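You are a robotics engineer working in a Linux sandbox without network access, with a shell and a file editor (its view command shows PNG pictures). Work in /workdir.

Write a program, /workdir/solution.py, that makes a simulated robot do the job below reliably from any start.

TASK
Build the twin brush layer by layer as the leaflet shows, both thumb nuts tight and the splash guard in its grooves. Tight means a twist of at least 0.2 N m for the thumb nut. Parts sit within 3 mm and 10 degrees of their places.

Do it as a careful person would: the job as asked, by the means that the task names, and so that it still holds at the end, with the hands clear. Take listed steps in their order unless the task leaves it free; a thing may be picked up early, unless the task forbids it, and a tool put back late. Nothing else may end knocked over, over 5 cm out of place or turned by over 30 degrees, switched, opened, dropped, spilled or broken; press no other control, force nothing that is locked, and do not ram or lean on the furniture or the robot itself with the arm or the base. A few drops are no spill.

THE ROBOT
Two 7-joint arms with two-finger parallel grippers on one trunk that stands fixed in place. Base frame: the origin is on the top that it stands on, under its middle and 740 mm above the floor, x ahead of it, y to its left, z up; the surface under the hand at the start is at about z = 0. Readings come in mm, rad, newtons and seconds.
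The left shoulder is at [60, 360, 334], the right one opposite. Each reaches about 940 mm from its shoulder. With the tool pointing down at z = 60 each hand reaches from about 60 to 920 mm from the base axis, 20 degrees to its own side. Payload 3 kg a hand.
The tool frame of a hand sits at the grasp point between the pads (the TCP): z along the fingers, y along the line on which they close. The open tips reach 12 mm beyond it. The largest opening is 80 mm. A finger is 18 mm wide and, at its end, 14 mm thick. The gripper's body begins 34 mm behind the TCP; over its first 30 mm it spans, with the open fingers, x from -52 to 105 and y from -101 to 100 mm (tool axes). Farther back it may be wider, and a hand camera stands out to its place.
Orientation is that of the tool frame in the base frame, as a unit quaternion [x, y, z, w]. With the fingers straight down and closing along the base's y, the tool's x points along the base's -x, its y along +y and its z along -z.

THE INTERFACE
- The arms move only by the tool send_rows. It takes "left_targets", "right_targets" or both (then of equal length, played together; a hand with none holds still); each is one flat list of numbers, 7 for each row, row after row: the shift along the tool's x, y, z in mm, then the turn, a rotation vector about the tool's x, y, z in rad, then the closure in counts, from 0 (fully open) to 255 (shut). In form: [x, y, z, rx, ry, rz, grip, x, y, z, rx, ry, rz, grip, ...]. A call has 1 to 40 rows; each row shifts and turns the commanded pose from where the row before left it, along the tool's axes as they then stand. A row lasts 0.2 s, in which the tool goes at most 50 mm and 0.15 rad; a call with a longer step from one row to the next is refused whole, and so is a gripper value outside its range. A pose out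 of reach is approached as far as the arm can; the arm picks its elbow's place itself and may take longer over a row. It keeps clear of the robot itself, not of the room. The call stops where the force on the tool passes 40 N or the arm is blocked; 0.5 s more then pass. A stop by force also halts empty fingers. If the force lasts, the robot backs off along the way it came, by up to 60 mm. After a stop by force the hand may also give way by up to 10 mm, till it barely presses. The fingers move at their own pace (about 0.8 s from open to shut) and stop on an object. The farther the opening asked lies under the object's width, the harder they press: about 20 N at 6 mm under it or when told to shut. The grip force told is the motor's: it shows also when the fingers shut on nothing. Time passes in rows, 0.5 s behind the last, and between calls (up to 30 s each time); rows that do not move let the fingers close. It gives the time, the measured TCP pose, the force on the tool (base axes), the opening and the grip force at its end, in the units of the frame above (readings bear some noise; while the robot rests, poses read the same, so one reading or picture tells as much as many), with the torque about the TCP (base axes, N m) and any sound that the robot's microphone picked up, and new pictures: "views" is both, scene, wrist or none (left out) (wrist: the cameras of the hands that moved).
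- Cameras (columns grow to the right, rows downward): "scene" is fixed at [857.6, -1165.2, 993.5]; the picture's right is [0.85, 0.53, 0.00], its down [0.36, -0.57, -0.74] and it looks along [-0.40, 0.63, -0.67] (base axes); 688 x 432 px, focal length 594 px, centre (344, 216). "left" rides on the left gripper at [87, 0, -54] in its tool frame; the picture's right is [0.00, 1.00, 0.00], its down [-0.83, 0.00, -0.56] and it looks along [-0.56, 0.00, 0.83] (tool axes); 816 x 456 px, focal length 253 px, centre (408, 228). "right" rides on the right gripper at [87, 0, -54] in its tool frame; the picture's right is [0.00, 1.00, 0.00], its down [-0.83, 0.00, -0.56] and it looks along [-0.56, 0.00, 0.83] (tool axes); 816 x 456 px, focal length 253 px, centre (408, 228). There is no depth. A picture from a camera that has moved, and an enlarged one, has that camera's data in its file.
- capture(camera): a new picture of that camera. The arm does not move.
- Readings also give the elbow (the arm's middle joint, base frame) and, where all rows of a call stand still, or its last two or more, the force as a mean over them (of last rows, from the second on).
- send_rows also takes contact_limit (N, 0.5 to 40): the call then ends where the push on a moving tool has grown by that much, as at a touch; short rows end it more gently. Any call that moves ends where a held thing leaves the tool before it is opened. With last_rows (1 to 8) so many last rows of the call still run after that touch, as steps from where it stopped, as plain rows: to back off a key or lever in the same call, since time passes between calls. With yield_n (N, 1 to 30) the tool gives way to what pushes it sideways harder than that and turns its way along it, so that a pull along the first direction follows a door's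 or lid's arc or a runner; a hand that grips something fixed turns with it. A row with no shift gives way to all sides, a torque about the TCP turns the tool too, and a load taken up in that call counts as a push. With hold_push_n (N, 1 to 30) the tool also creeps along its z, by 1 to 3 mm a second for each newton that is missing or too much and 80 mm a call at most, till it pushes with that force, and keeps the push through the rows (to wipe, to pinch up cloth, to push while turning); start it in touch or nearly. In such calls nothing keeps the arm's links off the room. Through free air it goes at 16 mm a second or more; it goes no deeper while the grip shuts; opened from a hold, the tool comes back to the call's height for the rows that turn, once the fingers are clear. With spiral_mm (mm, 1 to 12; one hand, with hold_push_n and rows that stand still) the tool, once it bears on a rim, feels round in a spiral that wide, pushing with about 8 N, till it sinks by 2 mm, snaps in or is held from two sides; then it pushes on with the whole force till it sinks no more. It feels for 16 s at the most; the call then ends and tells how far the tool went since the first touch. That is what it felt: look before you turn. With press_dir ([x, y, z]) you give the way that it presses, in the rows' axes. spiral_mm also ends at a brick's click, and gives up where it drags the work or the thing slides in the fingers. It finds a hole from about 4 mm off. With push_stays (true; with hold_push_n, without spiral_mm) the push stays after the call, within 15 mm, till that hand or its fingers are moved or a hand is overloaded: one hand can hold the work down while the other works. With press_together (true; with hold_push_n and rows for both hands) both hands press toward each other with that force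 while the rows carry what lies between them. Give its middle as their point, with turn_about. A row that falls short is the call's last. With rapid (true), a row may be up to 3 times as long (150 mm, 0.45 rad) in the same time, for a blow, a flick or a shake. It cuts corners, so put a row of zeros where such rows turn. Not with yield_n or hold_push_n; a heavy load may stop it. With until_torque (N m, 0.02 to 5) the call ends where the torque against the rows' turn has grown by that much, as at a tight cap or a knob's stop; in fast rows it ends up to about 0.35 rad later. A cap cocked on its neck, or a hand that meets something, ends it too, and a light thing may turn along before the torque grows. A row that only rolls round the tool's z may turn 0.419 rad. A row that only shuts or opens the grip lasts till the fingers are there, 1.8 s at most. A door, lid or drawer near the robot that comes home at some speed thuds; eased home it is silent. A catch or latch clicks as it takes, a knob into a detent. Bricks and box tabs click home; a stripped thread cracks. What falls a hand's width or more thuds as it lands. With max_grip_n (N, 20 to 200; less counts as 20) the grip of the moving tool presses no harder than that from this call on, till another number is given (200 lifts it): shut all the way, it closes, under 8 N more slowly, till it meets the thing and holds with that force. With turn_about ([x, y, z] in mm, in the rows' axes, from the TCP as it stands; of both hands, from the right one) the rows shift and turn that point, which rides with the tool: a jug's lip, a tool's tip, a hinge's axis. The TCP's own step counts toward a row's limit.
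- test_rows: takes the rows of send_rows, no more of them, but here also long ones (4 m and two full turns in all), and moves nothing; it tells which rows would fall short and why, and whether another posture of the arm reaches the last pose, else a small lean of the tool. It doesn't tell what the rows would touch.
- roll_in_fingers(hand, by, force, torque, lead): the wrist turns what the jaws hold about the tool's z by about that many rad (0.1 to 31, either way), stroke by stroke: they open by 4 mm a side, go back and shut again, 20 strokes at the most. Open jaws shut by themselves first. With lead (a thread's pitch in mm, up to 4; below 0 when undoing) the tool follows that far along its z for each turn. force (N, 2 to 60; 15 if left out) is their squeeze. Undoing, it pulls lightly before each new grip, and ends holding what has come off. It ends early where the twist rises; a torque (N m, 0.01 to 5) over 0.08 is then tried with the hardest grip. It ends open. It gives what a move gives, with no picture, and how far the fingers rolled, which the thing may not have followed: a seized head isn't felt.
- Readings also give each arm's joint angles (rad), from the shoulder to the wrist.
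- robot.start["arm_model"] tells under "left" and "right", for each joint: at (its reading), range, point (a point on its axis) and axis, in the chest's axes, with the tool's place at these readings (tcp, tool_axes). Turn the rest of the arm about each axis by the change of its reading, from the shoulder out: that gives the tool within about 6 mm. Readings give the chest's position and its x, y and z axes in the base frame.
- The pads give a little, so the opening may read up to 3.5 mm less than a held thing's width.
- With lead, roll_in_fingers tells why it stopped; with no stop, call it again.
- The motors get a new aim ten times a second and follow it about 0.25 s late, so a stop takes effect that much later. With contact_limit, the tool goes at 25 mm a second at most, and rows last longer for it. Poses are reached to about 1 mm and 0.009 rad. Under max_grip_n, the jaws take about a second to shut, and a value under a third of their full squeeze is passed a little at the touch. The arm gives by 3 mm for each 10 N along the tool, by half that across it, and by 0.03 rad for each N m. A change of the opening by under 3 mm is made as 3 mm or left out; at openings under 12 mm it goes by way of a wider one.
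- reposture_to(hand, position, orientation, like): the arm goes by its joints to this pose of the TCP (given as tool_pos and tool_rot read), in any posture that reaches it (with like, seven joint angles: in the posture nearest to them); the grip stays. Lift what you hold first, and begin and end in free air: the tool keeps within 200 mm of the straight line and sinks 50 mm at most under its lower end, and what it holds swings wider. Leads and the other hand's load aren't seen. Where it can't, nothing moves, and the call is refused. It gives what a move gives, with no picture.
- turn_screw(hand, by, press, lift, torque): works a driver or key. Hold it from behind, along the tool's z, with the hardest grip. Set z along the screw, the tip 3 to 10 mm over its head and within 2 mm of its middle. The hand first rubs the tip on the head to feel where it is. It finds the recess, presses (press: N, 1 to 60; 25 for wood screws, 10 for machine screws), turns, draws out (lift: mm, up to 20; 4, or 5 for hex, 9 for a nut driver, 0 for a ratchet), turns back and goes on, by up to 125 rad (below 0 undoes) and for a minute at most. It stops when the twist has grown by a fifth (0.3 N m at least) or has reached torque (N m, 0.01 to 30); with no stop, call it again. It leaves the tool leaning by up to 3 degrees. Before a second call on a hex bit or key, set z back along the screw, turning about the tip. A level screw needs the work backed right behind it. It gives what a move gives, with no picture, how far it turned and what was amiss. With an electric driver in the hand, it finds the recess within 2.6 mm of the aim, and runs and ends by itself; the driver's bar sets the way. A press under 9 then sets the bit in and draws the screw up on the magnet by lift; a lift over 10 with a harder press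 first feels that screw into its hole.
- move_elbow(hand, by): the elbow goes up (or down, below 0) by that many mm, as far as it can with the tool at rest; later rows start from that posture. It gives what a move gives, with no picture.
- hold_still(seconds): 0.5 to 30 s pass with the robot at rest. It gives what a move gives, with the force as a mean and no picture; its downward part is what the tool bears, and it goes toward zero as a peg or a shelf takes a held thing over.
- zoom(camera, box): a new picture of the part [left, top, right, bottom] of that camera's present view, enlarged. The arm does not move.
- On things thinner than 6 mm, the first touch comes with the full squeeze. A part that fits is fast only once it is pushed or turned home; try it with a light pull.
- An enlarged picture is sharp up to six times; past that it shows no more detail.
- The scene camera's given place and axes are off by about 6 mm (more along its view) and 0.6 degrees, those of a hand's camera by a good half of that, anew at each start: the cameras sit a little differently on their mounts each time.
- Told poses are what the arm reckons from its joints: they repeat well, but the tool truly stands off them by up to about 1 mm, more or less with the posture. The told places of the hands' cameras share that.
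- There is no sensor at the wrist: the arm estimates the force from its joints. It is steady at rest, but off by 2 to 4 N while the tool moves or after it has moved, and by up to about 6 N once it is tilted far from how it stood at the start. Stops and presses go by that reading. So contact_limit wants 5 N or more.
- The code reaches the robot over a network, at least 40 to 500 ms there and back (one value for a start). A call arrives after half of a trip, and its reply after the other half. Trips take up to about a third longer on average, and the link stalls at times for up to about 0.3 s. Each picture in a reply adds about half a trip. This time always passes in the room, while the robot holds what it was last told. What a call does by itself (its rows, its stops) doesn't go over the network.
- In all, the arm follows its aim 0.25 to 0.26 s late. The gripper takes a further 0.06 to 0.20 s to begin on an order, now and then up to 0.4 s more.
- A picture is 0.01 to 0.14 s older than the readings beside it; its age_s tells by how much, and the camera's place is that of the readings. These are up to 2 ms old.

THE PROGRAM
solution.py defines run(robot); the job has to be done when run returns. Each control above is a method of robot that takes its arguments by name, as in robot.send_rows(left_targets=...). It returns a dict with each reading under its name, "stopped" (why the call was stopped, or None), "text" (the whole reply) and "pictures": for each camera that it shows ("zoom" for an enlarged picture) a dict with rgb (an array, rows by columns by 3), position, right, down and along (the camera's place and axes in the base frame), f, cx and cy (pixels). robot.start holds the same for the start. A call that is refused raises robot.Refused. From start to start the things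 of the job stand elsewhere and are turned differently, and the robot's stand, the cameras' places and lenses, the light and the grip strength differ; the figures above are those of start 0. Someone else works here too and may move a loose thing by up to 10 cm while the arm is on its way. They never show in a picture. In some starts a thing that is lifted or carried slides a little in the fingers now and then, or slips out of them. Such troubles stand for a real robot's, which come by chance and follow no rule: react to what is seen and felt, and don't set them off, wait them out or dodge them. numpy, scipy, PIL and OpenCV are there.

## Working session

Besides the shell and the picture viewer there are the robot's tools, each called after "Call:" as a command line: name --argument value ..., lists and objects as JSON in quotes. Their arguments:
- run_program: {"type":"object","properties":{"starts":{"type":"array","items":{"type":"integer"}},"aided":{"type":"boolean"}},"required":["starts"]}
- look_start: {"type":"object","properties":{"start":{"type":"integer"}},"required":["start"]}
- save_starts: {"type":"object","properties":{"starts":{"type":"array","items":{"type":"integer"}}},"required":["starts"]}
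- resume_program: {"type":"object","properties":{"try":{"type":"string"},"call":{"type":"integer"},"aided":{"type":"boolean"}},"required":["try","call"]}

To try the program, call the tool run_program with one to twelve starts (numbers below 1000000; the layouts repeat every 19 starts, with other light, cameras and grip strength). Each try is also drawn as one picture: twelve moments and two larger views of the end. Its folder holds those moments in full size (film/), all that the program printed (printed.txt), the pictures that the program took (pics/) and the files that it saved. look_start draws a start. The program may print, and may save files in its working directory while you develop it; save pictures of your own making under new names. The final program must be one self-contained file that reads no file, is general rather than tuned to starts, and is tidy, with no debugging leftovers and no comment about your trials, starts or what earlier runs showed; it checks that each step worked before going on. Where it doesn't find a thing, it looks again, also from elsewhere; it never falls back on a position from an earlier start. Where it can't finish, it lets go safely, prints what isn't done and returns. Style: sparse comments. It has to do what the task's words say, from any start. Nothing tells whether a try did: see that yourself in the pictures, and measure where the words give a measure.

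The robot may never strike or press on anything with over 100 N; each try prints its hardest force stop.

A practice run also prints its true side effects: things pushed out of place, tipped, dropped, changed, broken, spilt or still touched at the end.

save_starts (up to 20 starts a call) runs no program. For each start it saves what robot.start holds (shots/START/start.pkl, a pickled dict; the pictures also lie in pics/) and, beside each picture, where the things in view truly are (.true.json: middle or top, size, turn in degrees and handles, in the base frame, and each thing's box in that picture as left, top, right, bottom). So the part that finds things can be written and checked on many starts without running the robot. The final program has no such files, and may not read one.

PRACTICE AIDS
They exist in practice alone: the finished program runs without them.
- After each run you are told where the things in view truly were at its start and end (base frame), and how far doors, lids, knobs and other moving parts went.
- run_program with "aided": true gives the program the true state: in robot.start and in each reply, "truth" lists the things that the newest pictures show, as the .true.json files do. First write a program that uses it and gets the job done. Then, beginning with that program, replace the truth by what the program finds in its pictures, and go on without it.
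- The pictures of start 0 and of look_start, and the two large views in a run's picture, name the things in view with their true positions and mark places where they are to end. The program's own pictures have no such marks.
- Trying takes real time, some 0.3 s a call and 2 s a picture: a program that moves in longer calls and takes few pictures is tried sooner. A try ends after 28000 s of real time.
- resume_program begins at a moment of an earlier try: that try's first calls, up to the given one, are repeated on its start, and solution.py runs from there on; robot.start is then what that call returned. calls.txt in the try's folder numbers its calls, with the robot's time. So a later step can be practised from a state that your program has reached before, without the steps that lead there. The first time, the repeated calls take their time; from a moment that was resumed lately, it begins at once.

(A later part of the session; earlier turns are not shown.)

```bash
cd /workdir && sed -n 1040,1400p solution.py
```

```text
            room = hand.room(T, points)
            final = 0 <= lean <= kind.most_lean
            if room >= 1 and (final or kind is not GUARD) and arm_fits(arm, T, points):
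                awkward = 2 * abs(lean) + 2 * lean ** 2 + 0.8 * (not final) + 0.2 * (lift + short) + 0.05 * abs(aside)
                strain = arm.strain(T) + arm.strain(backed(T, STAND_OFF)) + 0.25 * arm.turn_to(T)
                tried = 3 * sum(ramp(apart(T, miss), 50, 0) for miss in bench.misses)
                found.append(Grasp(T, hand, final, 2.5 * np.log(min(room, 3.0)) - awkward - strain - tried))
    return sorted(found, key=lambda grasp: -grasp.worth)


def blockers(arm, thing, bench):
    """The fewest loose things that have to go before this one can be gripped."""
    others = [other for other in bench.loose if other is not thing and other.kind is not GUARD]
    skins = [apply(other.pose, other.kind.skin()) for other in others]
    cleared = replace(bench, loose=[other for other in bench.loose if other.kind is GUARD])
    groups = [[other for other, skin in zip(others, skins) if grasp.hand.room_from(grasp.pose, skin) < 1.3]
              for grasp in grasps(arm, thing, cleared)[:20]]
    return min(filter(None, groups), key=len, default=[])


def free_spots(bench, kind, arm):
    """Places where a thing can lie flat and be taken again with an upright hand, best first."""
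    points, margin = bench.obstacles(), kind.half[0] + 8
    spots = apply(bench.base, grid(BOARD_X, BOARD_Y, (BOARD_Z, BOARD_Z), step=12))
    spots = spots[bench.ground(spots, -margin) > 0]
    room, headroom = (cKDTree(some[:, :2]).query(spots[:, :2])[0] for some in (points, points[points[:, 2] > 45]))
    reach = np.linalg.norm(spots[:, :2] - arm.shoulder[:2], axis=1)
    ease = ramp(reach, 290, 380) * ramp(reach, 760, 640)
    score = 2 * ramp(room - margin, 0, 45) + ramp(headroom, 60, 200) + 2 * ease + 0.7 * (bench.ground(spots, -70) > 0)
    return peaks(spots[None], np.where((room > margin) & (ease > 0), score, 0)[None], 0, 40)


# ---------------------------------------------------------------- the job

class Job:
    # Where the hand looks over the board from: x, y, z and the camera's side, in the axes of the kit.
    LOOKOUTS = ([(330, -40, 330, 180), (60, -60, 330, 180), (-60, -20, 330, 0), (-280, 150, 330, 0)],
                [(-330, 20, 300, 270), (-120, 130, 330, 270), (120, 60, 330, 270), (330, -120, 330, 270), (90, -160, 380, 330)])

    def __init__(self, robot):
        shared = {'readings': robot.start}
        self.robot, self.bench = robot, Bench(None, [], [], [], [])
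        self.arm, self.idle_arm = Arm(robot, 'right', shared), Arm(robot, 'left', shared)
        self.held = None  # its pose is in the tool's axes

    # ------------------------------------------------------------ getting about

    def over(self, x, y, z, yaw):
        return self.bench.base @ hand_pose((x, y, z), np.radians(yaw))

    @property
    def hub(self):
        place = apply(self.bench.base, (0, 0, TRAVEL_Z))
        return hand_pose(place, heading(place - self.arm.shoulder) + np.pi + self.arm.easy_roll)

    def route(self, goal, *then):
        """A clear way to the goal that the arm can follow and go on from, or None."""
        hand = Hand(self.arm.opening if self.held else self.arm.width, load=self.held)
        ways = itertools.islice(routes(self.arm, goal, hand, self.bench.obstacles(), self.hub), 3)
        return next((way for way in ways if self.arm.reaches(*way, *then)), None)

    def follow(self, *goals, **options):
        arrived = self.arm.move(*goals, **options)
        self.check_hold()
        if not arrived:
            raise Trouble(f'the {self.arm.name} arm did not get where it was sent')

    def travel(self, goal):
        way = self.route(goal)
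        if way is None:
            raise Trouble(f'the {self.arm.name} arm found no clear way')
        self.follow(*way)

    def check_hold(self):
        if self.held and not self.held.kind.fills(self.arm.opening):
            name, self.held = self.held.kind.name, None
            raise Trouble(f'the {name} left the fingers')

    def rise(self):
        """Takes the hand up from wherever it stands."""
        arm = self.arm
        if arm.aim[2, 3] < 60:
            arm.move(backed(arm.aim, STAND_OFF), step=20)
        arm.move(raised_to(arm.aim, max(arm.aim[2, 3], TRAVEL_Z)), step=20)
        self.check_hold()

    def untwist(self):
        """Near its own foot the arm may wind itself into a posture that leads nowhere; this takes it out again."""
        arm = self.arm
        if arm.twist > 1.3 or self.route(self.hub) is None:
            arm.move(raised_to(arm.aim, 400))
            arm.reposture(raised_to(self.hub, 400))
            self.travel(self.hub)
        elif arm.twist > 0.7:
            arm.raise_elbow()

    # ------------------------------------------------------------ looking

    def base_view(self):
        corners = [grid((-85, 85), (-55, 70), (20, 20), step=200), grid((-35, 35), (-8, 8), (150, 150), step=200)]
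        return self.arm.zoom(apply(self.bench.base, np.vstack(corners)))

    def find_base(self):
        points = lattice((100, 900), (-800, 400), PLATE_Z, 4.0)
        for position, yaw in (((380, -330, 400), 200), ((330, -80, 400), 225), ((330, -560, 400), 160)):
            self.arm.go(hand_pose(position, np.radians(yaw)))
            plan = Plan(self.arm.look(), points)
            for spot in peaks(points, plan.likeness('base') * plan.steep, 0.15, 120)[:3]:
                view = self.arm.zoom(spot + grid((-110, 110), (-110, 110), (0, 100), step=300))
                guesses = [level(spot * (1, 1, 0), a) for a in np.radians(np.arange(0, 360, 3))]
                shifts = grid((-32, 32), (-32, 32), (0, 0), step=2.0)
                base, quality = best_fit([view], base_model, guesses, shifts, 6, 1.8, (0, 1, 2, 5))
                if quality > 0.5:
                    self.bench.base = raised_to(base, 0.0)
                    return
        raise Trouble('the base was not found')

    def calibrate(self):
        """Looks at the base from three sides and works out how the camera really sits on the hand."""
        arm, base = self.arm, self.bench.base
        anchors = np.array([(x, y, z) for x in (-45, 45) for y, z in ((0, TIP_Z), (0, 70), (GROOVE_Y, POST_Z))])
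        guesses = [base @ level((0, 0, z), a) for a in (-0.03, 0, 0.03) for z in (-6, 0, 6)]
        sights = []
        for roll in np.radians((110, 0, -110, -55, 55)) * np.sign(arm.easy_roll):
            way = self.route(raised_to(self.hub, 215) @ level((0, 0, 0), -roll))
            if way is None:
                continue
            self.follow(*way)
            view = self.base_view()
            T, quality = best_fit([view], self.bench.model, guesses,
                                  grid((-12, 12), (-12, 12), (0, 0), step=1.0), 3, 0.9)
            if quality > 0.45:
                sights.append((view.camera, apply(inverse(view.camera) @ T, anchors)))
            if len(sights) == 3:
                break
        else:
            raise Trouble('the base could not be measured')

        def misses(x):
            rows = [x[:3] / (3, 3, 6), x[3:6] / 0.007]
            for camera, seen in sights:
                due = apply(inverse(camera @ pose(x[:3], x[3:6])) @ level((*x[6:8], 0), x[8]), anchors)
                rows.append((seen[:, :2] - due[:, :2] / due[:, 2:] * seen[:, 2:]).ravel() / 0.3)
            return np.concatenate(rows)

        x = least_squares(misses, np.r_[np.zeros(6), base[:2, 3], heading(base[:3, 0])], x_scale='jac').x
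        arm.mount, self.bench.base = arm.mount @ pose(x[:3], x[3:6]), level((*x[6:8], 0), x[8])

    def measure_base(self):
        """Takes the base's place anew, from where the hand stands or else from where the posts show well."""
        for reach, turns in ((3, [0]), (12, np.radians(np.arange(-6, 7, 2)))):
            if reach > 3:
                self.travel(self.over(0, 45, 210, 0))
            guesses = [self.bench.base @ level((0, 0, 0), turn) for turn in turns]
            view = self.base_view()
            shifts = grid((-reach, reach), (-reach, reach), (0, 0), step=0.8)
            base, quality = best_fit([view], self.bench.model, guesses, shifts, free=(0, 1, 5))
            if quality > 0.52 and apart(base, self.bench.base) < 1.2 * reach:
                self.bench.base = base
                return

    def survey(self, wanted):
        """Looks over the bench for the loose things, from more places if none of the wanted kind shows."""
        views, guards = [], [thing for thing in self.bench.loose if thing.kind is GUARD and wanted is not GUARD]
        for lookouts in self.LOOKOUTS:
            for lookout in lookouts:
                way = self.route(self.over(*lookout))
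                if way:
                    self.follow(*way)
                    views.append(self.arm.look())
            if not views:
                continue
            guards = guards or self.find_guard(views)
            self.bench.loose = spot_things(views, self.bench) + guards
            if guards and any(thing.kind is wanted for thing in self.bench.loose):
                return
        raise Trouble(f'no {wanted.name if guards else GUARD.name} was found')

    def find_guard(self, views):
        """From afar other things look like the guard, so each likely one gets a closer look."""
        for guard in spot_guards(views, self.bench):
            if self.look_at_guard(guard):
                if self.bench.holder is None:
                    self.bench.holder = guard.pose
                return [guard]
        return []

    def look_at_guard(self, guard):
        """Measures the guard from where its upper face shows; False if it is not there."""
        over, face = level(guard.place, heading(guard.pose[:3, 0])), upper_face(guard.pose)
        sides = [np.sign(face @ over[:3, 1])] if 0.05 < face[2] < 0.8 else [1, -1]
        for aside, height in ((60, 260), (0, 130)):
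            ways = (self.route(over @ hand_pose((0, side * aside, height), side * np.pi / 2)) for side in sides)
            way = min(filter(None, ways), key=lambda way: self.arm.turn_to(way[-1]), default=None)
            if way:
                self.follow(*way)
                return self.examine(guard, 8)
        return False

    def examine(self, thing, within):
        """Measures a loose thing from where the hand stands; False if it is not there."""
        view = self.arm.zoom(apply(thing.pose, thing.kind.corners(within + 4)))
        T, quality = identify(view, thing, within, self.bench)
        if quality > 0.5:
            thing.pose = T
        else:
            self.bench.phantoms.append(thing)
        return quality > 0.5

    def in_hand(self, kind, H):
        """Where a thing is between the fingers, in the tool's axes, and how well it was seen."""
        arm = self.arm
        view = arm.zoom(apply(arm.pose @ H, kind.corners(20 if kind is GUARD else 6)))
        tool = arm.pose
        T = refine([view], kind.model, tool @ H)
        quality = support(view, kind.model, T)
        if quality < 0.6 or kind is GUARD:
            pitch_step, step, aside = (0.5, 0.6, 0) if kind is GUARD else (6, 1.0, 3)
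            turns = [level((0, 0, 0), a) for a in ((0, -0.26, 0.26, 0.52) if kind.turns == 6 else (0,))]
            pitches = np.radians(np.arange(-24, 25, pitch_step))
            guesses = [tool @ pose(rotvec=(0, pitch, 0)) @ H @ turn for pitch in pitches for turn in turns]
            shifts = grid((-8, 8), (-aside, aside), (-6, 9), step=step) @ tool[:3, :3].T
            T, quality = max((T, quality), best_fit([view], kind.model, guesses, shifts, 5), key=lambda fit: fit[1])
        seen = inverse(tool) @ T
        if not kind.turns:
            seen = pose(seen[:3, 3], swing(H[:3, 2], seen[:3, 2])) @ moved_to(H, 0)
        return seen, quality

    def find_on_base(self, part, below, above):
        """Where a part is, in the axes of the kit, if it is on its seat or this far under or over it; else None."""
        kind, T = part.kind, self.bench.base @ part.pose
        corners = apply(T, kind.corners(5))
        view = self.arm.zoom(np.vstack([corners - below * UP, corners + above * UP]))
        guesses = [T @ level((0, 0, 0), yaw) for yaw in ((0, 0.26, -0.26, 0.52) if kind.turns == 6 else (0,))]
        shifts = grid((-1, 1), (-1, 1), (-below, above), step=0.7)
        found, quality = best_fit([view], kind.model, guesses, shifts, 2, free=(0, 1, 2, 5))
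        return inverse(self.bench.base) @ found if quality > 0.5 and gap(found[:3, 3], T[:3, 3]) < 3 else None

    def is_seated(self, part):
        """Looks whether the part sits in its place, if need be from several sides."""
        for roll in (None, -1.2, 1.2):
            if roll is not None:
                self.travel(self.hub @ level((0, 0, 0), roll))
            found = self.find_on_base(part, 8, 8)
            if found is not None and abs(found[2, 3] - part.pose[2, 3]) < 3:
                return True
        return False

    # ------------------------------------------------------------ taking and putting down

    def plan_grasp(self, thing):
        """The best grasp that the arm can reach and the way to its stand-off, or None."""
        for grasp in grasps(self.arm, thing, self.bench)[:40]:
            self.arm.width = grasp.hand.opening
            way = self.route(backed(grasp.pose, STAND_OFF), grasp.pose, *grasp.way_out)
            if way:
                return grasp, way
        return None

    def approach(self, thing, depth):
        """Measures the thing from close by and moves aside what is in the way; gives the grasp and the way to it."""
        plan = self.plan_grasp(thing) or self.plan_grasp(Thing(thing.kind, shifted(thing.pose, 45 * UP)))
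        for within in (16, 6, 6):
            if plan is None:
                break
            self.follow(*plan[1])
            if not self.examine(thing, within):
                raise Trouble(f'the {thing.kind.name} is no longer where it was seen')
            plan = self.plan_grasp(thing)
            if plan and self.arm.turn_to(plan[0].pose) < 0.3 and len(plan[1]) == 1:
                break
        if plan:
            return plan
        self.bench.misses.append(thing.pose)
        if not depth or thing.kind is GUARD:
            raise Trouble(f'the {thing.kind.name} cannot be gripped where it lies')
        others = blockers(self.arm, thing, self.bench)
        for other in others:
            self.take(other, depth - 1)
            self.put_down()
        if not others:
            self.draw_out(thing)
        return self.approach(thing, depth - 1)

    def take(self, thing, depth=2):
        """Picks the thing up and tells how it was gripped."""
        grasp, way = self.approach(thing, depth)
        try:
            self.follow(*way, backed(grasp.pose, 38))
            if not self.arm.move(grasp.pose, step=6, contact_limit=8):
                raise Trouble(f'the fingers did not get round the {thing.kind.name}')
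            self.clasp(thing)
        except Trouble:
            self.bench.misses.append(grasp.pose)
            raise
        self.arm.move(grasp.way_out[0], step=20)
        self.follow(grasp.way_out[1], step=20)
        return grasp

    def clasp(self, thing):
        arm, kind = self.arm, thing.kind
        H = inverse(arm.pose) @ thing.pose
        arm.grip(max(kind.width - 12, 0))
        if not kind.fills(arm.opening):
            raise Trouble(f'the fingers did not close on the {kind.name}')
        self.bench.loose.remove(thing)
        self.held = Thing(kind, shifted(H, (0, -H[1, 3], 0)))

    def fetch(self, kind):
        """Ends with a thing of this kind in the hand, held so that it can be fitted."""
        def ease(thing):
            worth = max((grasp.worth for grasp in grasps(self.arm, thing, self.bench)), default=-40)
            setbacks = sum(gap(miss[:3, 3], thing.place) < 15 for miss in self.bench.misses) + self.bench.doubt(kind, thing.place)
            return worth - 10 * setbacks

        if not any(thing.kind is kind for thing in self.bench.loose):
            self.survey(kind)
        thing = max((thing for thing in self.bench.loose if thing.kind is kind), key=ease)
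        if kind is GUARD and not grasps(self.arm, thing, self.bench):
            thing = self.rescue(thing)
        for _ in range(3):
            if self.take(thing).final:
                return
            thing = self.put_down()
        self.take(thing)

    def release(self):
        kind, self.held = self.held.kind, None
        self.arm.grip(min(kind.width + 10, FULL_OPENING))

    def laid_on(self, spot, yaw):
        """The hand's pose when the held thing touches down on this spot, as flat as the hand's body allows."""
        H = self.held.pose
        lean = np.clip(lean_of(H), -0.45, 0.6 if lean_of(H) < 1 else 0.8)
        T = hand_pose((0, 0, 0), yaw) @ pose(rotvec=(0, lean, 0))
        lowest = apply(T @ H, self.held.kind.skin())[:, 2].min()
        return shifted(T, spot - (*(T @ H)[:2, 3], lowest))

    def plan_put_down(self):
        arm, kind = self.arm, self.held.kind
        hand, points = Hand(kind.width + 14, kind.width - 2, STAND_OFF), self.bench.obstacles()
        for spot in free_spots(self.bench, kind, arm)[:20]:
            options = []
            for yaw in np.arange(0, 2 * np.pi, np.pi / 12):
                T = self.laid_on(spot, yaw)
                room = hand.room(T, points)
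                if room > 1.5 and arm.suits(shifted(T, 40 * UP)) and arm_fits(arm, T, points):
                    options.append((min(room, 4) - 0.25 * arm.turn_to(T) - 2 * arm.strain(T), yaw, T))
            for _, yaw, T in sorted(options, key=lambda option: -option[0])[:2]:
                way = self.route(shifted(T, 40 * UP), T)
                if way:
                    return spot, yaw, way
        raise Trouble(f'there is no place to put the {kind.name} down')

    def put_down(self):
        """Lays the held thing on a free spot and gives it as it lies there."""
        arm, kind = self.arm, self.held.kind
        spot, yaw, way = self.plan_put_down()
        self.follow(*way)
        H, quality = self.in_hand(kind, self.held.pose)
        if quality > 0.6:
```

```bash
cd /workdir && sed -n 1400,1760p solution.py
```

```text
        if quality > 0.6:
            self.held.pose = H
        goal = self.laid_on(spot, yaw)
        self.follow(shifted(goal, 20 * UP))
        arm.move(shifted(goal, -0.5 * UP), step=4, contact_limit=6)
        self.check_hold()
        lying = Thing(kind, level(spot + kind.half[2] * UP, heading((goal @ self.held.pose)[:3, 0])))
        self.release()
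        self.bench.loose.append(lying)
        self.follow(backed(arm.aim, STAND_OFF))
        if arm.twist > 1.3:
            self.rise()
            self.untwist()
        return lying

    def put_back(self):
        """Stands the held guard in its holder again."""
        home = self.bench.holder
        self.travel(shifted(home, 40 * UP) @ inverse(self.held.pose))
        self.lower(inverse(self.bench.base) @ home, home[2, 3] + np.array([32, 26, 0]), 8)
        self.release()
        self.rise()

    def make_room(self):
        """Moves those things aside that the finished stacks would keep the hand from."""
        now, later = replace(self.bench, loose=[]), replace(self.bench, loose=[], fitted=PARTS[:2 * len(LAYERS)])
        for thing in [thing for thing in self.bench.loose if gap(thing.place, now.base[:3, 3]) < 170]:
            if grasps(self.arm, thing, now) and not grasps(self.arm, thing, later):
                self.take(thing)
                self.put_down()

    # ------------------------------------------------------------ things that the fingers do not get round

    def roomiest(self, thing, ways):
        """Of these ways for the hand at a thing, the one that keeps best clear of tall things."""
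        arm, hand, points = self.arm, Hand(self.arm.width), self.bench.obstacles(but=thing)
        points = points[points[:, 2] > 35]

        def worth(way):
            poses = arm.path(way, 20, 0.15, way[0])
            return min(min(hand.room_from(T, points), 4) - arm.strain(T) - T[2, 2] - 1 if arm_fits(arm, T, points) else 0
                       for T in poses)

        way = max(ways, key=worth)
        if worth(way) < 0.7:
            raise Trouble(f'the hand has no room at the {thing.kind.name}')
        return way

    def slide(self, way):
        """Comes down on a thing at the start of the way and takes it along under the fingertips."""
        arm = self.arm
        arm.move(shifted(way[0], -6 * UP), step=2, contact_limit=6)
        for goal in way[1:]:
            arm.move(raised_to(goal, arm.aim[2, 3]), step=6, turn=0.07, hold_push_n=9)
            if gap(arm.aim[:3, 3], goal[:3, 3]) > 12:
                break
        self.follow(backed(arm.aim, STAND_OFF), step=20)

    def draw_out(self, thing):
        """Slides a thing into the open."""
        def plan():
            shift = self.bench.way_into_open(thing)
            top = thing.place + thing.kind.half[2] * UP
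            starts = [backed(hand_pose(top + 9 * abs(lean) * UP, yaw) @ pose(rotvec=(0, lean, 0)), FINGER_REACH)
                      for yaw in np.arange(0, 2 * np.pi, np.pi / 8) for lean in (0, 0.3, 0.5, 0.7, -0.3)]
            return shift, self.roomiest(thing, [[T, shifted(T, shift)] for T in starts])

        self.arm.width = 0
        self.travel(backed(plan()[1][0], STAND_OFF))
        if not self.examine(thing, 16):
            raise Trouble(f'the {thing.kind.name} is no longer where it was seen')
        shift, way = plan()
        self.travel(backed(way[0], STAND_OFF))
        self.follow(backed(way[0], 30), shifted(way[0], 10 * UP), step=20)
        self.slide(way)
        thing.pose = self.bench.resting(thing.kind, thing.place + shift)

    def rescue(self, guard):
        """Wipes a fallen guard to a ledge and stands it up against that; gives it as it then stands."""
        for _ in range(4):
            ledge = self.bench.ledge(guard)
            x, y, z = apply(inverse(ledge), guard.place)
            turn = wrap(heading(guard.pose[:3, 0]) - heading(ledge[:3, 0]), np.pi)
            if abs(x) < 15 and 0 < y < GUARD_HALF[2] + 25 and z < 5 and abs(turn) < 0.1:
                self.stand_up(guard, ledge @ pose((x, 0, 0)), y + GUARD_HALF[2])
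                return guard
            self.wipe(guard, ledge, turn)
            self.survey(GUARD)
            guard = next(thing for thing in self.bench.loose if thing.kind is GUARD)
        raise Trouble('the fallen splash guard does not come to a ledge')

    def wipe(self, guard, ledge, turn):
        """Slides the guard, round the holder if need be, till a long edge lies along the ledge."""
        x, y, z = apply(inverse(ledge), guard.place)
        behind = y + 100 * upper_face(guard.pose) @ ledge[:3, 1] < 0
        aside, near = -CORRIDOR if behind or x < -CORRIDOR else x, GUARD_HALF[2] + 14
        clear = max(y, near + min(30, 70 * abs(turn)))
        stations = [(x, y, turn), (aside, y, turn), (aside, clear, turn), (0, clear, 0), (0, near, 0)]
        self.arm.width = 40
        way = self.roomiest(guard, [[ledge @ hand_pose((x, y, z + FINGER_REACH), yaw + by) for x, y, by in stations]
                                    for yaw in np.arange(0, 2 * np.pi, np.pi / 6)])
        self.travel(raised_to(way[0], apply(guard.pose, GUARD.corners())[:, 2].max() + 35))
        self.slide(way)

    def stand_up(self, guard, ledge, far_edge):
        """One fingertip pins the flat guard against the ledge and lifts its far edge along an arc till it stands."""
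        arm, (_, thick, high) = self.arm, 2 * GUARD_HALF
        arm.width = FULL_OPENING
        ways = [[ledge @ hand_pose((0, out, up), yaw) for out, up in ((high - 25, 14), (-40, high))] for yaw in (0, np.pi)]
        hand = moved_to(inverse(ledge) @ self.roomiest(guard, ways)[0], 0)
        tip = pose((0, np.sign(hand[1, 1]) * FULL_OPENING / 2, FINGER_REACH))

        def tool(out, up=0.7):
            return ledge @ pose((0, out, up), (-0.07, 0, 0)) @ hand @ inverse(tip)

        self.travel(tool(far_edge + 15, 50))
        self.follow(tool(far_edge + 15, 12), tool(far_edge + 15), step=6)
        arm.move(tool(high - 6), step=3)
        wall = apply(inverse(ledge) @ arm.pose, tip[:3, 3])[1] - high
        if wall < -4:
            raise Trouble('the fallen splash guard does not bear against the ledge')
        arm.move(tool(wall + high + 14), step=3)
        reach = high - 2.5
        arc = [tool(wall + reach * np.cos(a) + 3 * np.sin(a), reach * np.sin(a) + np.cos(a))
               for a in np.radians(np.arange(0, 91, 3))]
        self.follow(*arc, tool(wall + 3, high + 10), step=6)
        guard.pose = ledge @ pose((0, wall + thick / 2, high / 2))

    # ------------------------------------------------------------ fitting

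    def bring(self, seat, entry, highest):
        """Carries the held thing to the place entry; gives its pose for letting go, over its seat and at most this high."""
        arm, kind = self.arm, self.held.kind
        hand, points = Hand(kind.width + 10, kind.width - 2, 30), self.bench.obstacles()
        options = []
        for yaw in np.arange(0, 2 * np.pi, 2 * np.pi / (kind.turns or 12)):
            for z in np.arange(seat[2, 3], highest + 0.1, 2.0):
                target = raised_to(seat, z) @ level((0, 0, 0), yaw)
                T = self.tool_for(target)
                if T[2, 3] > 105 and arm.suits(T) and hand.room(T, points) > 0.55:
                    room = hand.room(shifted(T, 10 * UP), points)
                    options.append((min(room, 3) - 0.1 * z - 0.25 * arm.turn_to(T) - arm.strain(T), target, T))
                    break
        for _, target, T in sorted(options, key=lambda option: -option[0]):
            way = self.route(self.tool_for(moved_to(target, entry)), T)
            if way:
                self.follow(*way)
                return target
        raise Trouble(f'the {kind.name} cannot be fitted as it is held')

    def tool_for(self, target):
        return self.bench.base @ target @ inverse(self.held.pose)

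    def line_up(self, target):
        """Measures the held thing and brings it to the target, which is in the axes of the kit."""
        self.follow(self.tool_for(target), step=10)
        for _ in range(3):
            H, quality = self.in_hand(self.held.kind, self.held.pose)
            if quality < 0.45:
                raise Trouble(f'the {self.held.kind.name} does not sit well in the fingers')
            before, self.held.pose = self.held.pose, H
            if apart(before, H) < 5:
                return
            self.follow(shifted(self.arm.aim, 10 * UP), shifted(self.tool_for(target), 10 * UP), self.tool_for(target), step=10)

    def lower(self, target, heights, limit):
        """Lowers the held thing over the target through these heights, till it meets something; tells its height."""
        self.arm.descend(self.tool_for(raised_to(target, 0.0)), heights, limit)
        self.check_hold()
        return (self.arm.pose @ self.held.pose)[2, 3]

    def stack(self, part):
        """Threads the held ring, spacer or bar onto the shafts and lets it slide home."""
        kind, seat_z = part.kind, part.pose[2, 3]
        entry_z, shoulder_z = TIP_Z + kind.half[2] + 12, SHOULDER_Z + kind.half[2]
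        target = self.bring(part.pose, (*part.place[:2], entry_z), max(seat_z, SHOULDER_Z + 1))
        heights = [z for z in (entry_z - 4, entry_z - 8, shoulder_z + 16, shoulder_z + 9, shoulder_z + 5) if z > target[2, 3] + 3]
        for attempt in range(4):
            self.line_up(raised_to(target, entry_z))
            if attempt:
                self.measure_base()
            z = self.lower(target, heights + [target[2, 3]], 10 + 3 * attempt)
            if z < max(shoulder_z - 4, seat_z + 2):
                self.release()
                return
        raise Trouble(f'the {kind.name} does not go onto the shaft')

    def screw_on(self, part):
        """Sets the held nut on the thread and turns it down till it is tight."""
        on_tip = TIP_Z + NUT.half[2]
        target = self.bring(raised_to(part.pose, on_tip), (*part.place[:2], on_tip + 14), on_tip)
        for _ in range(3):
            self.line_up(raised_to(target, on_tip + 14))
            if abs(self.held.pose[0, 3]) > 3 or abs(lean_of(self.held.pose)) > 0.07:
                raise Trouble('the thumb nut sits askew in the fingers')
            if self.lower(target, on_tip + np.array([10, 7, 4, 2, -6]), 5) < on_tip:
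                break
            self.measure_base()
        else:
            raise Trouble('the thumb nut does not go onto the thread')
        self.held = None
        self.tighten(part)

    def regrip_nut(self, part):
        """Winds the wrist back and grips the nut on its thread anew; tells how far over its seat it stands."""
        arm = self.arm
        arm.grip(NUT.width + 12)
        arm.wind(-STROKE / 2)
        found = self.find_on_base(part, 3, 16)
        if found is None:
            raise Trouble('the thumb nut is not on its thread')
        goal = hand_pose(apply(self.bench.base, found[:3, 3]) + NUT.grip_z * UP, yaw_and_tilt(arm.aim)[0])
        for _ in range(2):
            arm.aim = arm.pose
            if apart(arm.aim, goal) > 0.8:
                arm.go(goal)
        arm.grip(0, max_grip_n=45)
        return found[2, 3] - part.pose[2, 3]

    def tighten(self, part):
        """Turns the nut till it sinks no more, well past the twist asked, then feels whether it resists."""
        heights = []
        for _ in range(20):
            heights.append(self.regrip_nut(part))
            if len(heights) < 4 or heights[-1] > 2 or heights[-4] - heights[-1] > 1.3:
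                self.arm.spin(STROKE, THREAD_LEAD * (heights[-1] > 1), until_torque=MOST_TORQUE)
                continue
            self.arm.spin(STROKE, until_torque=NUT_TORQUE + WRIST_FRICTION)
            if self.arm.stopped_by_torque:
                self.arm.grip(NUT.width + 12)
                return
        raise Trouble('the thumb nut does not get tight')

    def slot_in(self, part):
        """Sets one lower corner of the held guard into its groove, against the groove's end, then the other, and lowers it."""
        seat_z, on_posts = part.pose[2, 3], POST_Z + GUARD_HALF[2]
        entry = (0, GROOVE_Y + 32, on_posts + 14)
        target = self.bring(part.pose, entry, seat_z + 6)
        corner = pose(GUARD_HALF * (np.sign(self.held.pose[0, 0]), 0, -1))
        inward = -np.sign(corner[0, 3]) * target[:3, 0]

        def tipped(depth, inset, angle):
            T = shifted(raised_to(target, on_posts - depth), inset * inward)
            return T @ corner @ pose(rotvec=(0, angle * np.sign(corner[0, 3]), 0)) @ inverse(corner)

        for _ in range(4):
            self.line_up(moved_to(target, entry))
            self.measure_base()
            self.follow(self.tool_for(tipped(-14, 2, 0.05)))
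            start = tipped(3.5, 2, 0.05)
            if self.lower(start, start[2, 3] + np.array([11, 7, 0]), 5) < start[2, 3] + 1.5:
                levelling = [self.tool_for(tipped(3.5, -1, angle)) for angle in (0.05, 0)]
                self.arm.move(*levelling, step=2, turn=0.01, contact_limit=6)
                if self.lower(target, [on_posts - 8, target[2, 3]], 8) < target[2, 3] + 4:
                    self.release()
                    return
            self.follow(self.tool_for(raised_to(target, on_posts + 14)), step=10)
        raise Trouble('the splash guard does not go into its grooves')

    # ------------------------------------------------------------ the whole

    def fit(self, part):
        self.fetch(part.kind)
        {NUT: self.screw_on, GUARD: self.slot_in}.get(part.kind, self.stack)(part)
        self.check_off(part)

    def check_off(self, part):
        self.rise()
        if part.kind is NUT:
            self.arm.wind()
        self.untwist()
        if not self.is_seated(part):
            raise Trouble(f'the {part.kind.name} is not on its seat')
        self.bench.fitted.append(part)
        self.measure_base()

    def refit(self, part):
        """After trouble the part may be on its seat, part of the way there or anywhere on the bench."""
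        kind, seat_z = part.kind, part.pose[2, 3]
        if part in self.bench.fitted:
            return
        self.travel(self.hub)
        self.measure_base()
        found = self.find_on_base(part, 3, 3 if kind is GUARD else TIP_Z + kind.half[2] - seat_z)
        if found is None:
            self.survey(kind)
            self.fit(part)
        elif kind is NUT:
            self.arm.width = NUT.width + 12
            self.travel(hand_pose(apply(self.bench.base, found[:3, 3]) + 40 * UP, yaw_and_tilt(self.hub)[0]))
            self.tighten(part)
            self.check_off(part)
        elif found[2, 3] < seat_z + 3:
            self.check_off(part)
        else:
            self.bench.loose.append(Thing(kind, self.bench.base @ found))
            self.take(self.bench.loose[-1])
            self.stack(part)
            self.check_off(part)

    def let_go(self):
        """Ends with an empty, open hand well over the bench."""
        if not self.held and self.arm.read('finger_force') > 8:
            self.arm.grip(self.arm.opening + 12)
        self.rise()
        self.untwist()
        if self.held:
            self.put_back() if self.held.kind is GUARD else self.put_down()
        self.arm.grip(FULL_OPENING)
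        self.rise()
        self.arm.wind()

    def persist(self, step, retry, tries=10):
        """Does a step; after any trouble it frees the hand and tries again."""
        for attempt in range(tries):
            try:
                if not attempt:
                    return step()
                self.let_go()
                return retry()
            except Exception as trouble:
                print(f'Trouble: {trouble}.')
        raise Trouble('the trouble does not go away')

    def clear_the_way(self):
        self.survey(BAR)
        self.make_room()

    def build(self):
        for arm in (self.idle_arm, self.arm):
            arm.go(raised_to(arm.aim, 400))
        self.idle_arm.go(hand_pose(PARKING, heading(PARKING - self.idle_arm.shoulder) + np.pi))
        self.find_base()
        self.calibrate()
        self.persist(self.clear_the_way, self.clear_the_way)
        for part in PARTS:
            self.persist(partial(self.fit, part), partial(self.refit, part))

    def finish(self):
        try:
            self.let_go()
            self.arm.move(raised_to(self.arm.aim, 300))
        except Exception as trouble:
            print(f'Trouble: {trouble}.')
        left = [part.kind.name for part in PARTS[len(self.bench.fitted):]]
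        print('Not fitted: ' + ', '.join(left) + '.' if left else 'The twin brush is built.')


def run(robot):
    job = Job(robot)
    try:
        job.build()
    except Exception as trouble:
        print(f'Giving up: {trouble}.')
    job.finish()
```

```bash
cd /workdir && cat build.py resume.py ed.py lg.sh; cat src/dev_log.py; ls runs | tail -15; ls runs/058_start72 runs/058_start72/film; cat runs/058_start72/printed.txt; tail -5 runs/058_start72/calls.txt
```

```text
import sys,re
P=['a_head','a_const','b_geom','c_arm','d_fit','e_see','f_models','g_kinds','h_room','i_job']
def text(dev,extra=''):
    T=[open(f'/workdir/src/{p}.py').read() for p in P]
    if dev: return T[0]+open('/workdir/src/dev_log.py').read()+''.join(T[1:])+'\n'+extra+'\n'
    return ''.join(l for l in ''.join(T).splitlines(True) if not l.rstrip().endswith('# dev'))
if __name__=='__main__':
    open('/workdir/solution.py','w').write(text(sys.argv[1]=='dev','\n'.join(sys.argv[2:])))
"""python3 resume.py RUN STATE_INDEX|call=N script.py -> dev solution that goes on from a saved state"""
import sys,pickle,base64,zlib,numpy as np,build,os
def slim(start):
    s={k:v for k,v in start.items() if k not in('pictures','truth','text')}
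    s['pictures']={n:{k:(v.shape if k=='rgb' else v) for k,v in p.items()} for n,p in start['pictures'].items()}
    return s
def write(state,script):
    blob=base64.b64encode(zlib.compress(pickle.dumps(state))).decode()
    extra=f'''
import base64 as _b, zlib as _z
_S=_pickle.loads(_z.decompress(_b.b64decode("{blob}")))
def restore(robot):
    K={{k.name:k for k in(BLUE,YELLOW,SPACER,BAR,NUT,GUARD)}}
    now=robot.start; s=dict(_S['start']); s['pictures']={{n:{{**p,'rgb':np.zeros(p['rgb'],np.uint8)}} for n,p in s['pictures'].items()}}
    robot=Counting(robot,s); J=Job(robot)
    if 'right_tool_pos' not in now: now=robot.hold_still(seconds=0.5)
    J.arm.shared['readings']=now
    J.arm.aim=J.arm.pose
    J.arm.mount=_S['mount']; J.arm.width=_S['width']
    th=lambda t:Thing(K[t[0]],t[1])
    J.bench.base=_S['base']; J.bench.loose=[th(t) for t in _S['loose']]; J.bench.fitted=list(PARTS[:_S['fitted']])
    J.held=th(_S['held']) if _S['held'] else None; J.bench.holder=_S.get('holder',next((t[1] for t in _S['loose'] if 'guard' in t[0]),None))
    return J
'''
    open('/workdir/solution.py','w').write(build.text(True,extra+open(script).read()))
if __name__=='__main__':
    run,idx,script=sys.argv[1:4]
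    S=pickle.load(open(f'/workdir/runs/{run}/states.pkl','rb'))
    if idx=='list':
        for k,s in enumerate(S): print(k,s['call'],s['tag'])
    else:
        s=S[int(idx)]; print('resume at call',s['call'],s['tag']); write(s,script)
def sub(p,a,b,new):
    s=open(p).read(); i=s.index(a); j=s.index(b,i+1) if b else len(s)
    open(p,'w').write(s[:i]+new+s[j:])
def rep(p,a,b):
    s=open(p).read(); assert a in s,a; open(p,'w').write(s.replace(a,b))
M,J,R,G,K,A,E,F,B=['/workdir/src/%s.py'%n for n in 'f_models i_job h_room g_kinds a_const c_arm e_see d_fit b_geom'.split()]
#!/bin/bash
for d in runs/$1_start*; do echo "== $d $(tail -1 $d/printed.txt)"; grep -n -E "TROUBLE|NOT ARR|STOPPED|BLOCKER|ANOMALY|GO FAIL" $d/log.txt | cut -c1-${2:-260}; done
import pickle as _pickle
_kept = []
_states = []
_file = None
class Counting:
    def __init__(s, robot, start=None): s._r, s.calls, s.start, s.Refused, s.last = robot, 0, start or robot.start, robot.Refused, robot.start
    def __getattr__(s, name):
        f = getattr(s._r, name)
        def g(**k):
            r = f(**k); s.calls += 1; s.last = r
            if name not in ('send_rows', 'test_rows', 'capture', 'zoom', 'hold_still', 'move_elbow'): log('CALL', s.calls, name, k, words(r))
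            if 'leant' in r['text'] or 'force on the tool passed' in r['text'] or 'blocked' in r['text'] or 'thud' in r['text'] or 'crack' in r['text']:
                log('ANOMALY call', s.calls, name, 't', r.get('time'), r.get('right_tool_pos'), r.get('right_joint angles'), words(r))
                if 'leant' in r['text'] or 'force on the tool passed' in r['text']: print('ANOMALY', s.calls, words(r)[-260:])
            return r
        return g
def words(r):
    return ' / '.join(l for l in r['text'].splitlines() if not l.startswith(('left_', 'right_', 'chest', 'time', 'right joints allow', 'left joints allow')))[:700]
def _fmt(x):
    if isinstance(x, np.ndarray): return '[' + ' '.join('%.1f' % v for v in x.ravel()) + ']'
    if isinstance(x, (float, np.floating)): return '%.2f' % x
    return str(x)
def log(*a):
    global _file
    _file = _file or open('log.txt', 'w')
    print(*map(_fmt, a), file=_file, flush=True)
def keep(tag, views, **more):
    pack = lambda v: {**{k: x for k, x in v.__dict__.items() if k not in ('toned', 'rgb')}, 'jpg': cv2.imencode('.jpg', v.rgb, [cv2.IMWRITE_JPEG_QUALITY, 97, cv2.IMWRITE_JPEG_SAMPLING_FACTOR, cv2.IMWRITE_JPEG_SAMPLING_FACTOR_444])[1]}
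    _kept.append(dict(tag=tag, views=[pack(v) for v in views], **more))
def state(J, tag):
    st = J.robot.start
    s = {k: v for k, v in st.items() if k not in ('pictures', 'truth', 'text')}
    s['pictures'] = {n: {k: (np.shape(v) if k == 'rgb' else v) for k, v in p.items()} for n, p in st['pictures'].items()}
    th = lambda t: (t.kind.name, t.pose.copy())
    _states.append(dict(tag=tag, call=J.robot.calls, start=s, mount=J.arm.mount, width=J.arm.width, base=J.bench.base, loose=[th(t) for t in J.bench.loose],
                        fitted=len(J.bench.fitted), held=th(J.held) if J.held else None, holder=J.bench.holder))
    log('STATE', len(_states) - 1, tag, 'call', J.robot.calls, 't', J.arm.shared['readings']['time'])
def dump():
    _pickle.dump(_states, open('states.pkl', 'wb'))
    _pickle.dump(_kept, open('kept.pkl', 'wb'))
055_start54
056_start54
057_start54
058_start64
058_start65
058_start66
058_start67
058_start68
058_start69
058_start70
058_start71
058_start72
058_start73
058_start74
058_start75
runs/058_start72:
calls.txt
film
film.png
pics
printed.txt
solution.py

runs/058_start72/film:
00_0s.png
01_33s.png
02_92s.png
03_137s.png
04_200s.png
05_276s.png
06_435s.png
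07_597s.png
08_735s.png
09_859s.png
10_1059s.png
11_1225s.png
Trouble: the yellow ring is no longer where it was seen.
Trouble: the hand has no room at the yellow ring.
Trouble: the hand has no room at the yellow ring.
Trouble: the hand has no room at the yellow ring.
Trouble: the hand has no room at the yellow ring.
Trouble: the hand has no room at the yellow ring.
Trouble: the hand has no room at the yellow ring.
Trouble: the hand has no room at the yellow ring.
Trouble: the hand has no room at the yellow ring.
Trouble: the hand has no room at the yellow ring.
Giving up: the trouble does not go away.
Not fitted: yellow ring, blue ring, spacer, bridge bar, thumb nut, thumb nut, splash guard.
1498 1219.2 s move_elbow
1499 1220.8 s send_rows
1500 1221.9 s send_rows
1501 1223.3 s send_rows
1502 1224.8 s send_rows
```

```bash
cd /workdir && python3 - <<'E'
import pickle,glob,numpy as np
np.set_printoptions(precision=3,suppress=True)
f=sorted(glob.glob('shots/*/start.pkl'))[0]
s=pickle.load(open(f,'rb'))
for a in ('left','right'):
    m=s['arm_model'][a]
    print(a)
    for k,v in m.items(): print(k,np.array(v))
E
```

```text
left
at [ 0.675  0.368  0.078  1.552 -0.029  1.222  0.76 ]
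range [[-2.862  2.862]
 [-1.728  1.728]
 [-2.862  2.862]
 [ 0.105  3.037]
 [-2.862  2.862]
 [-0.576  3.124]
 [-3.648  2.077]]
point [[ 60.  360.    0. ]
 [ 60.  360.    0. ]
 [148.7 289.  294.9]
 [204.6 236.  265.3]
 [488.9 -29.7 212. ]
 [488.9 -29.7 212. ]
 [552.9 -90.3 105.1]]
axis [[ 0.     0.    -1.   ]
 [ 0.625  0.781  0.   ]
 [-0.281  0.225 -0.933]
 [ 0.68   0.733 -0.028]
 [-0.683  0.646  0.341]
 [ 0.687  0.726 -0.001]
 [-0.     0.001  1.   ]]
slides [False False False False False False False]
tcp [552.9 -90.4   5.1]
tool_axes [[-1.    -0.002 -0.   ]
 [-0.002  1.    -0.001]
 [ 0.    -0.001 -1.   ]]
right
at [-0.169 -0.824 -0.034  2.706 -0.023  1.261 -0.182]
range [[-2.862  2.862]
 [-1.728  1.728]
 [-2.862  2.862]
 [ 0.105  3.037]
 [-2.862  2.862]
 [-0.576  3.124]
 [-3.648  2.077]]
point [[  60.  -360.     0. ]
 [  60.  -360.     0. ]
 [-168.7 -321.1  214.6]
 [-114.  -333.2  275.1]
 [ 269.8 -406.8  236. ]
 [ 269.8 -406.8  236. ]
 [ 356.2 -422.7  128.9]]
axis [[ 0.     0.     1.   ]
 [ 0.168  0.986  0.   ]
 [-0.724  0.123  0.679]
 [ 0.191  0.981  0.025]
 [ 0.936 -0.174 -0.306]
 [ 0.184  0.983  0.003]
 [-0.001  0.003 -1.   ]]
slides [False False False False False False False]
tcp [ 356.2 -422.4   28.9]
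tool_axes [[-1.     0.003  0.001]
 [ 0.003  1.     0.003]
 [-0.001  0.003 -1.   ]]
```

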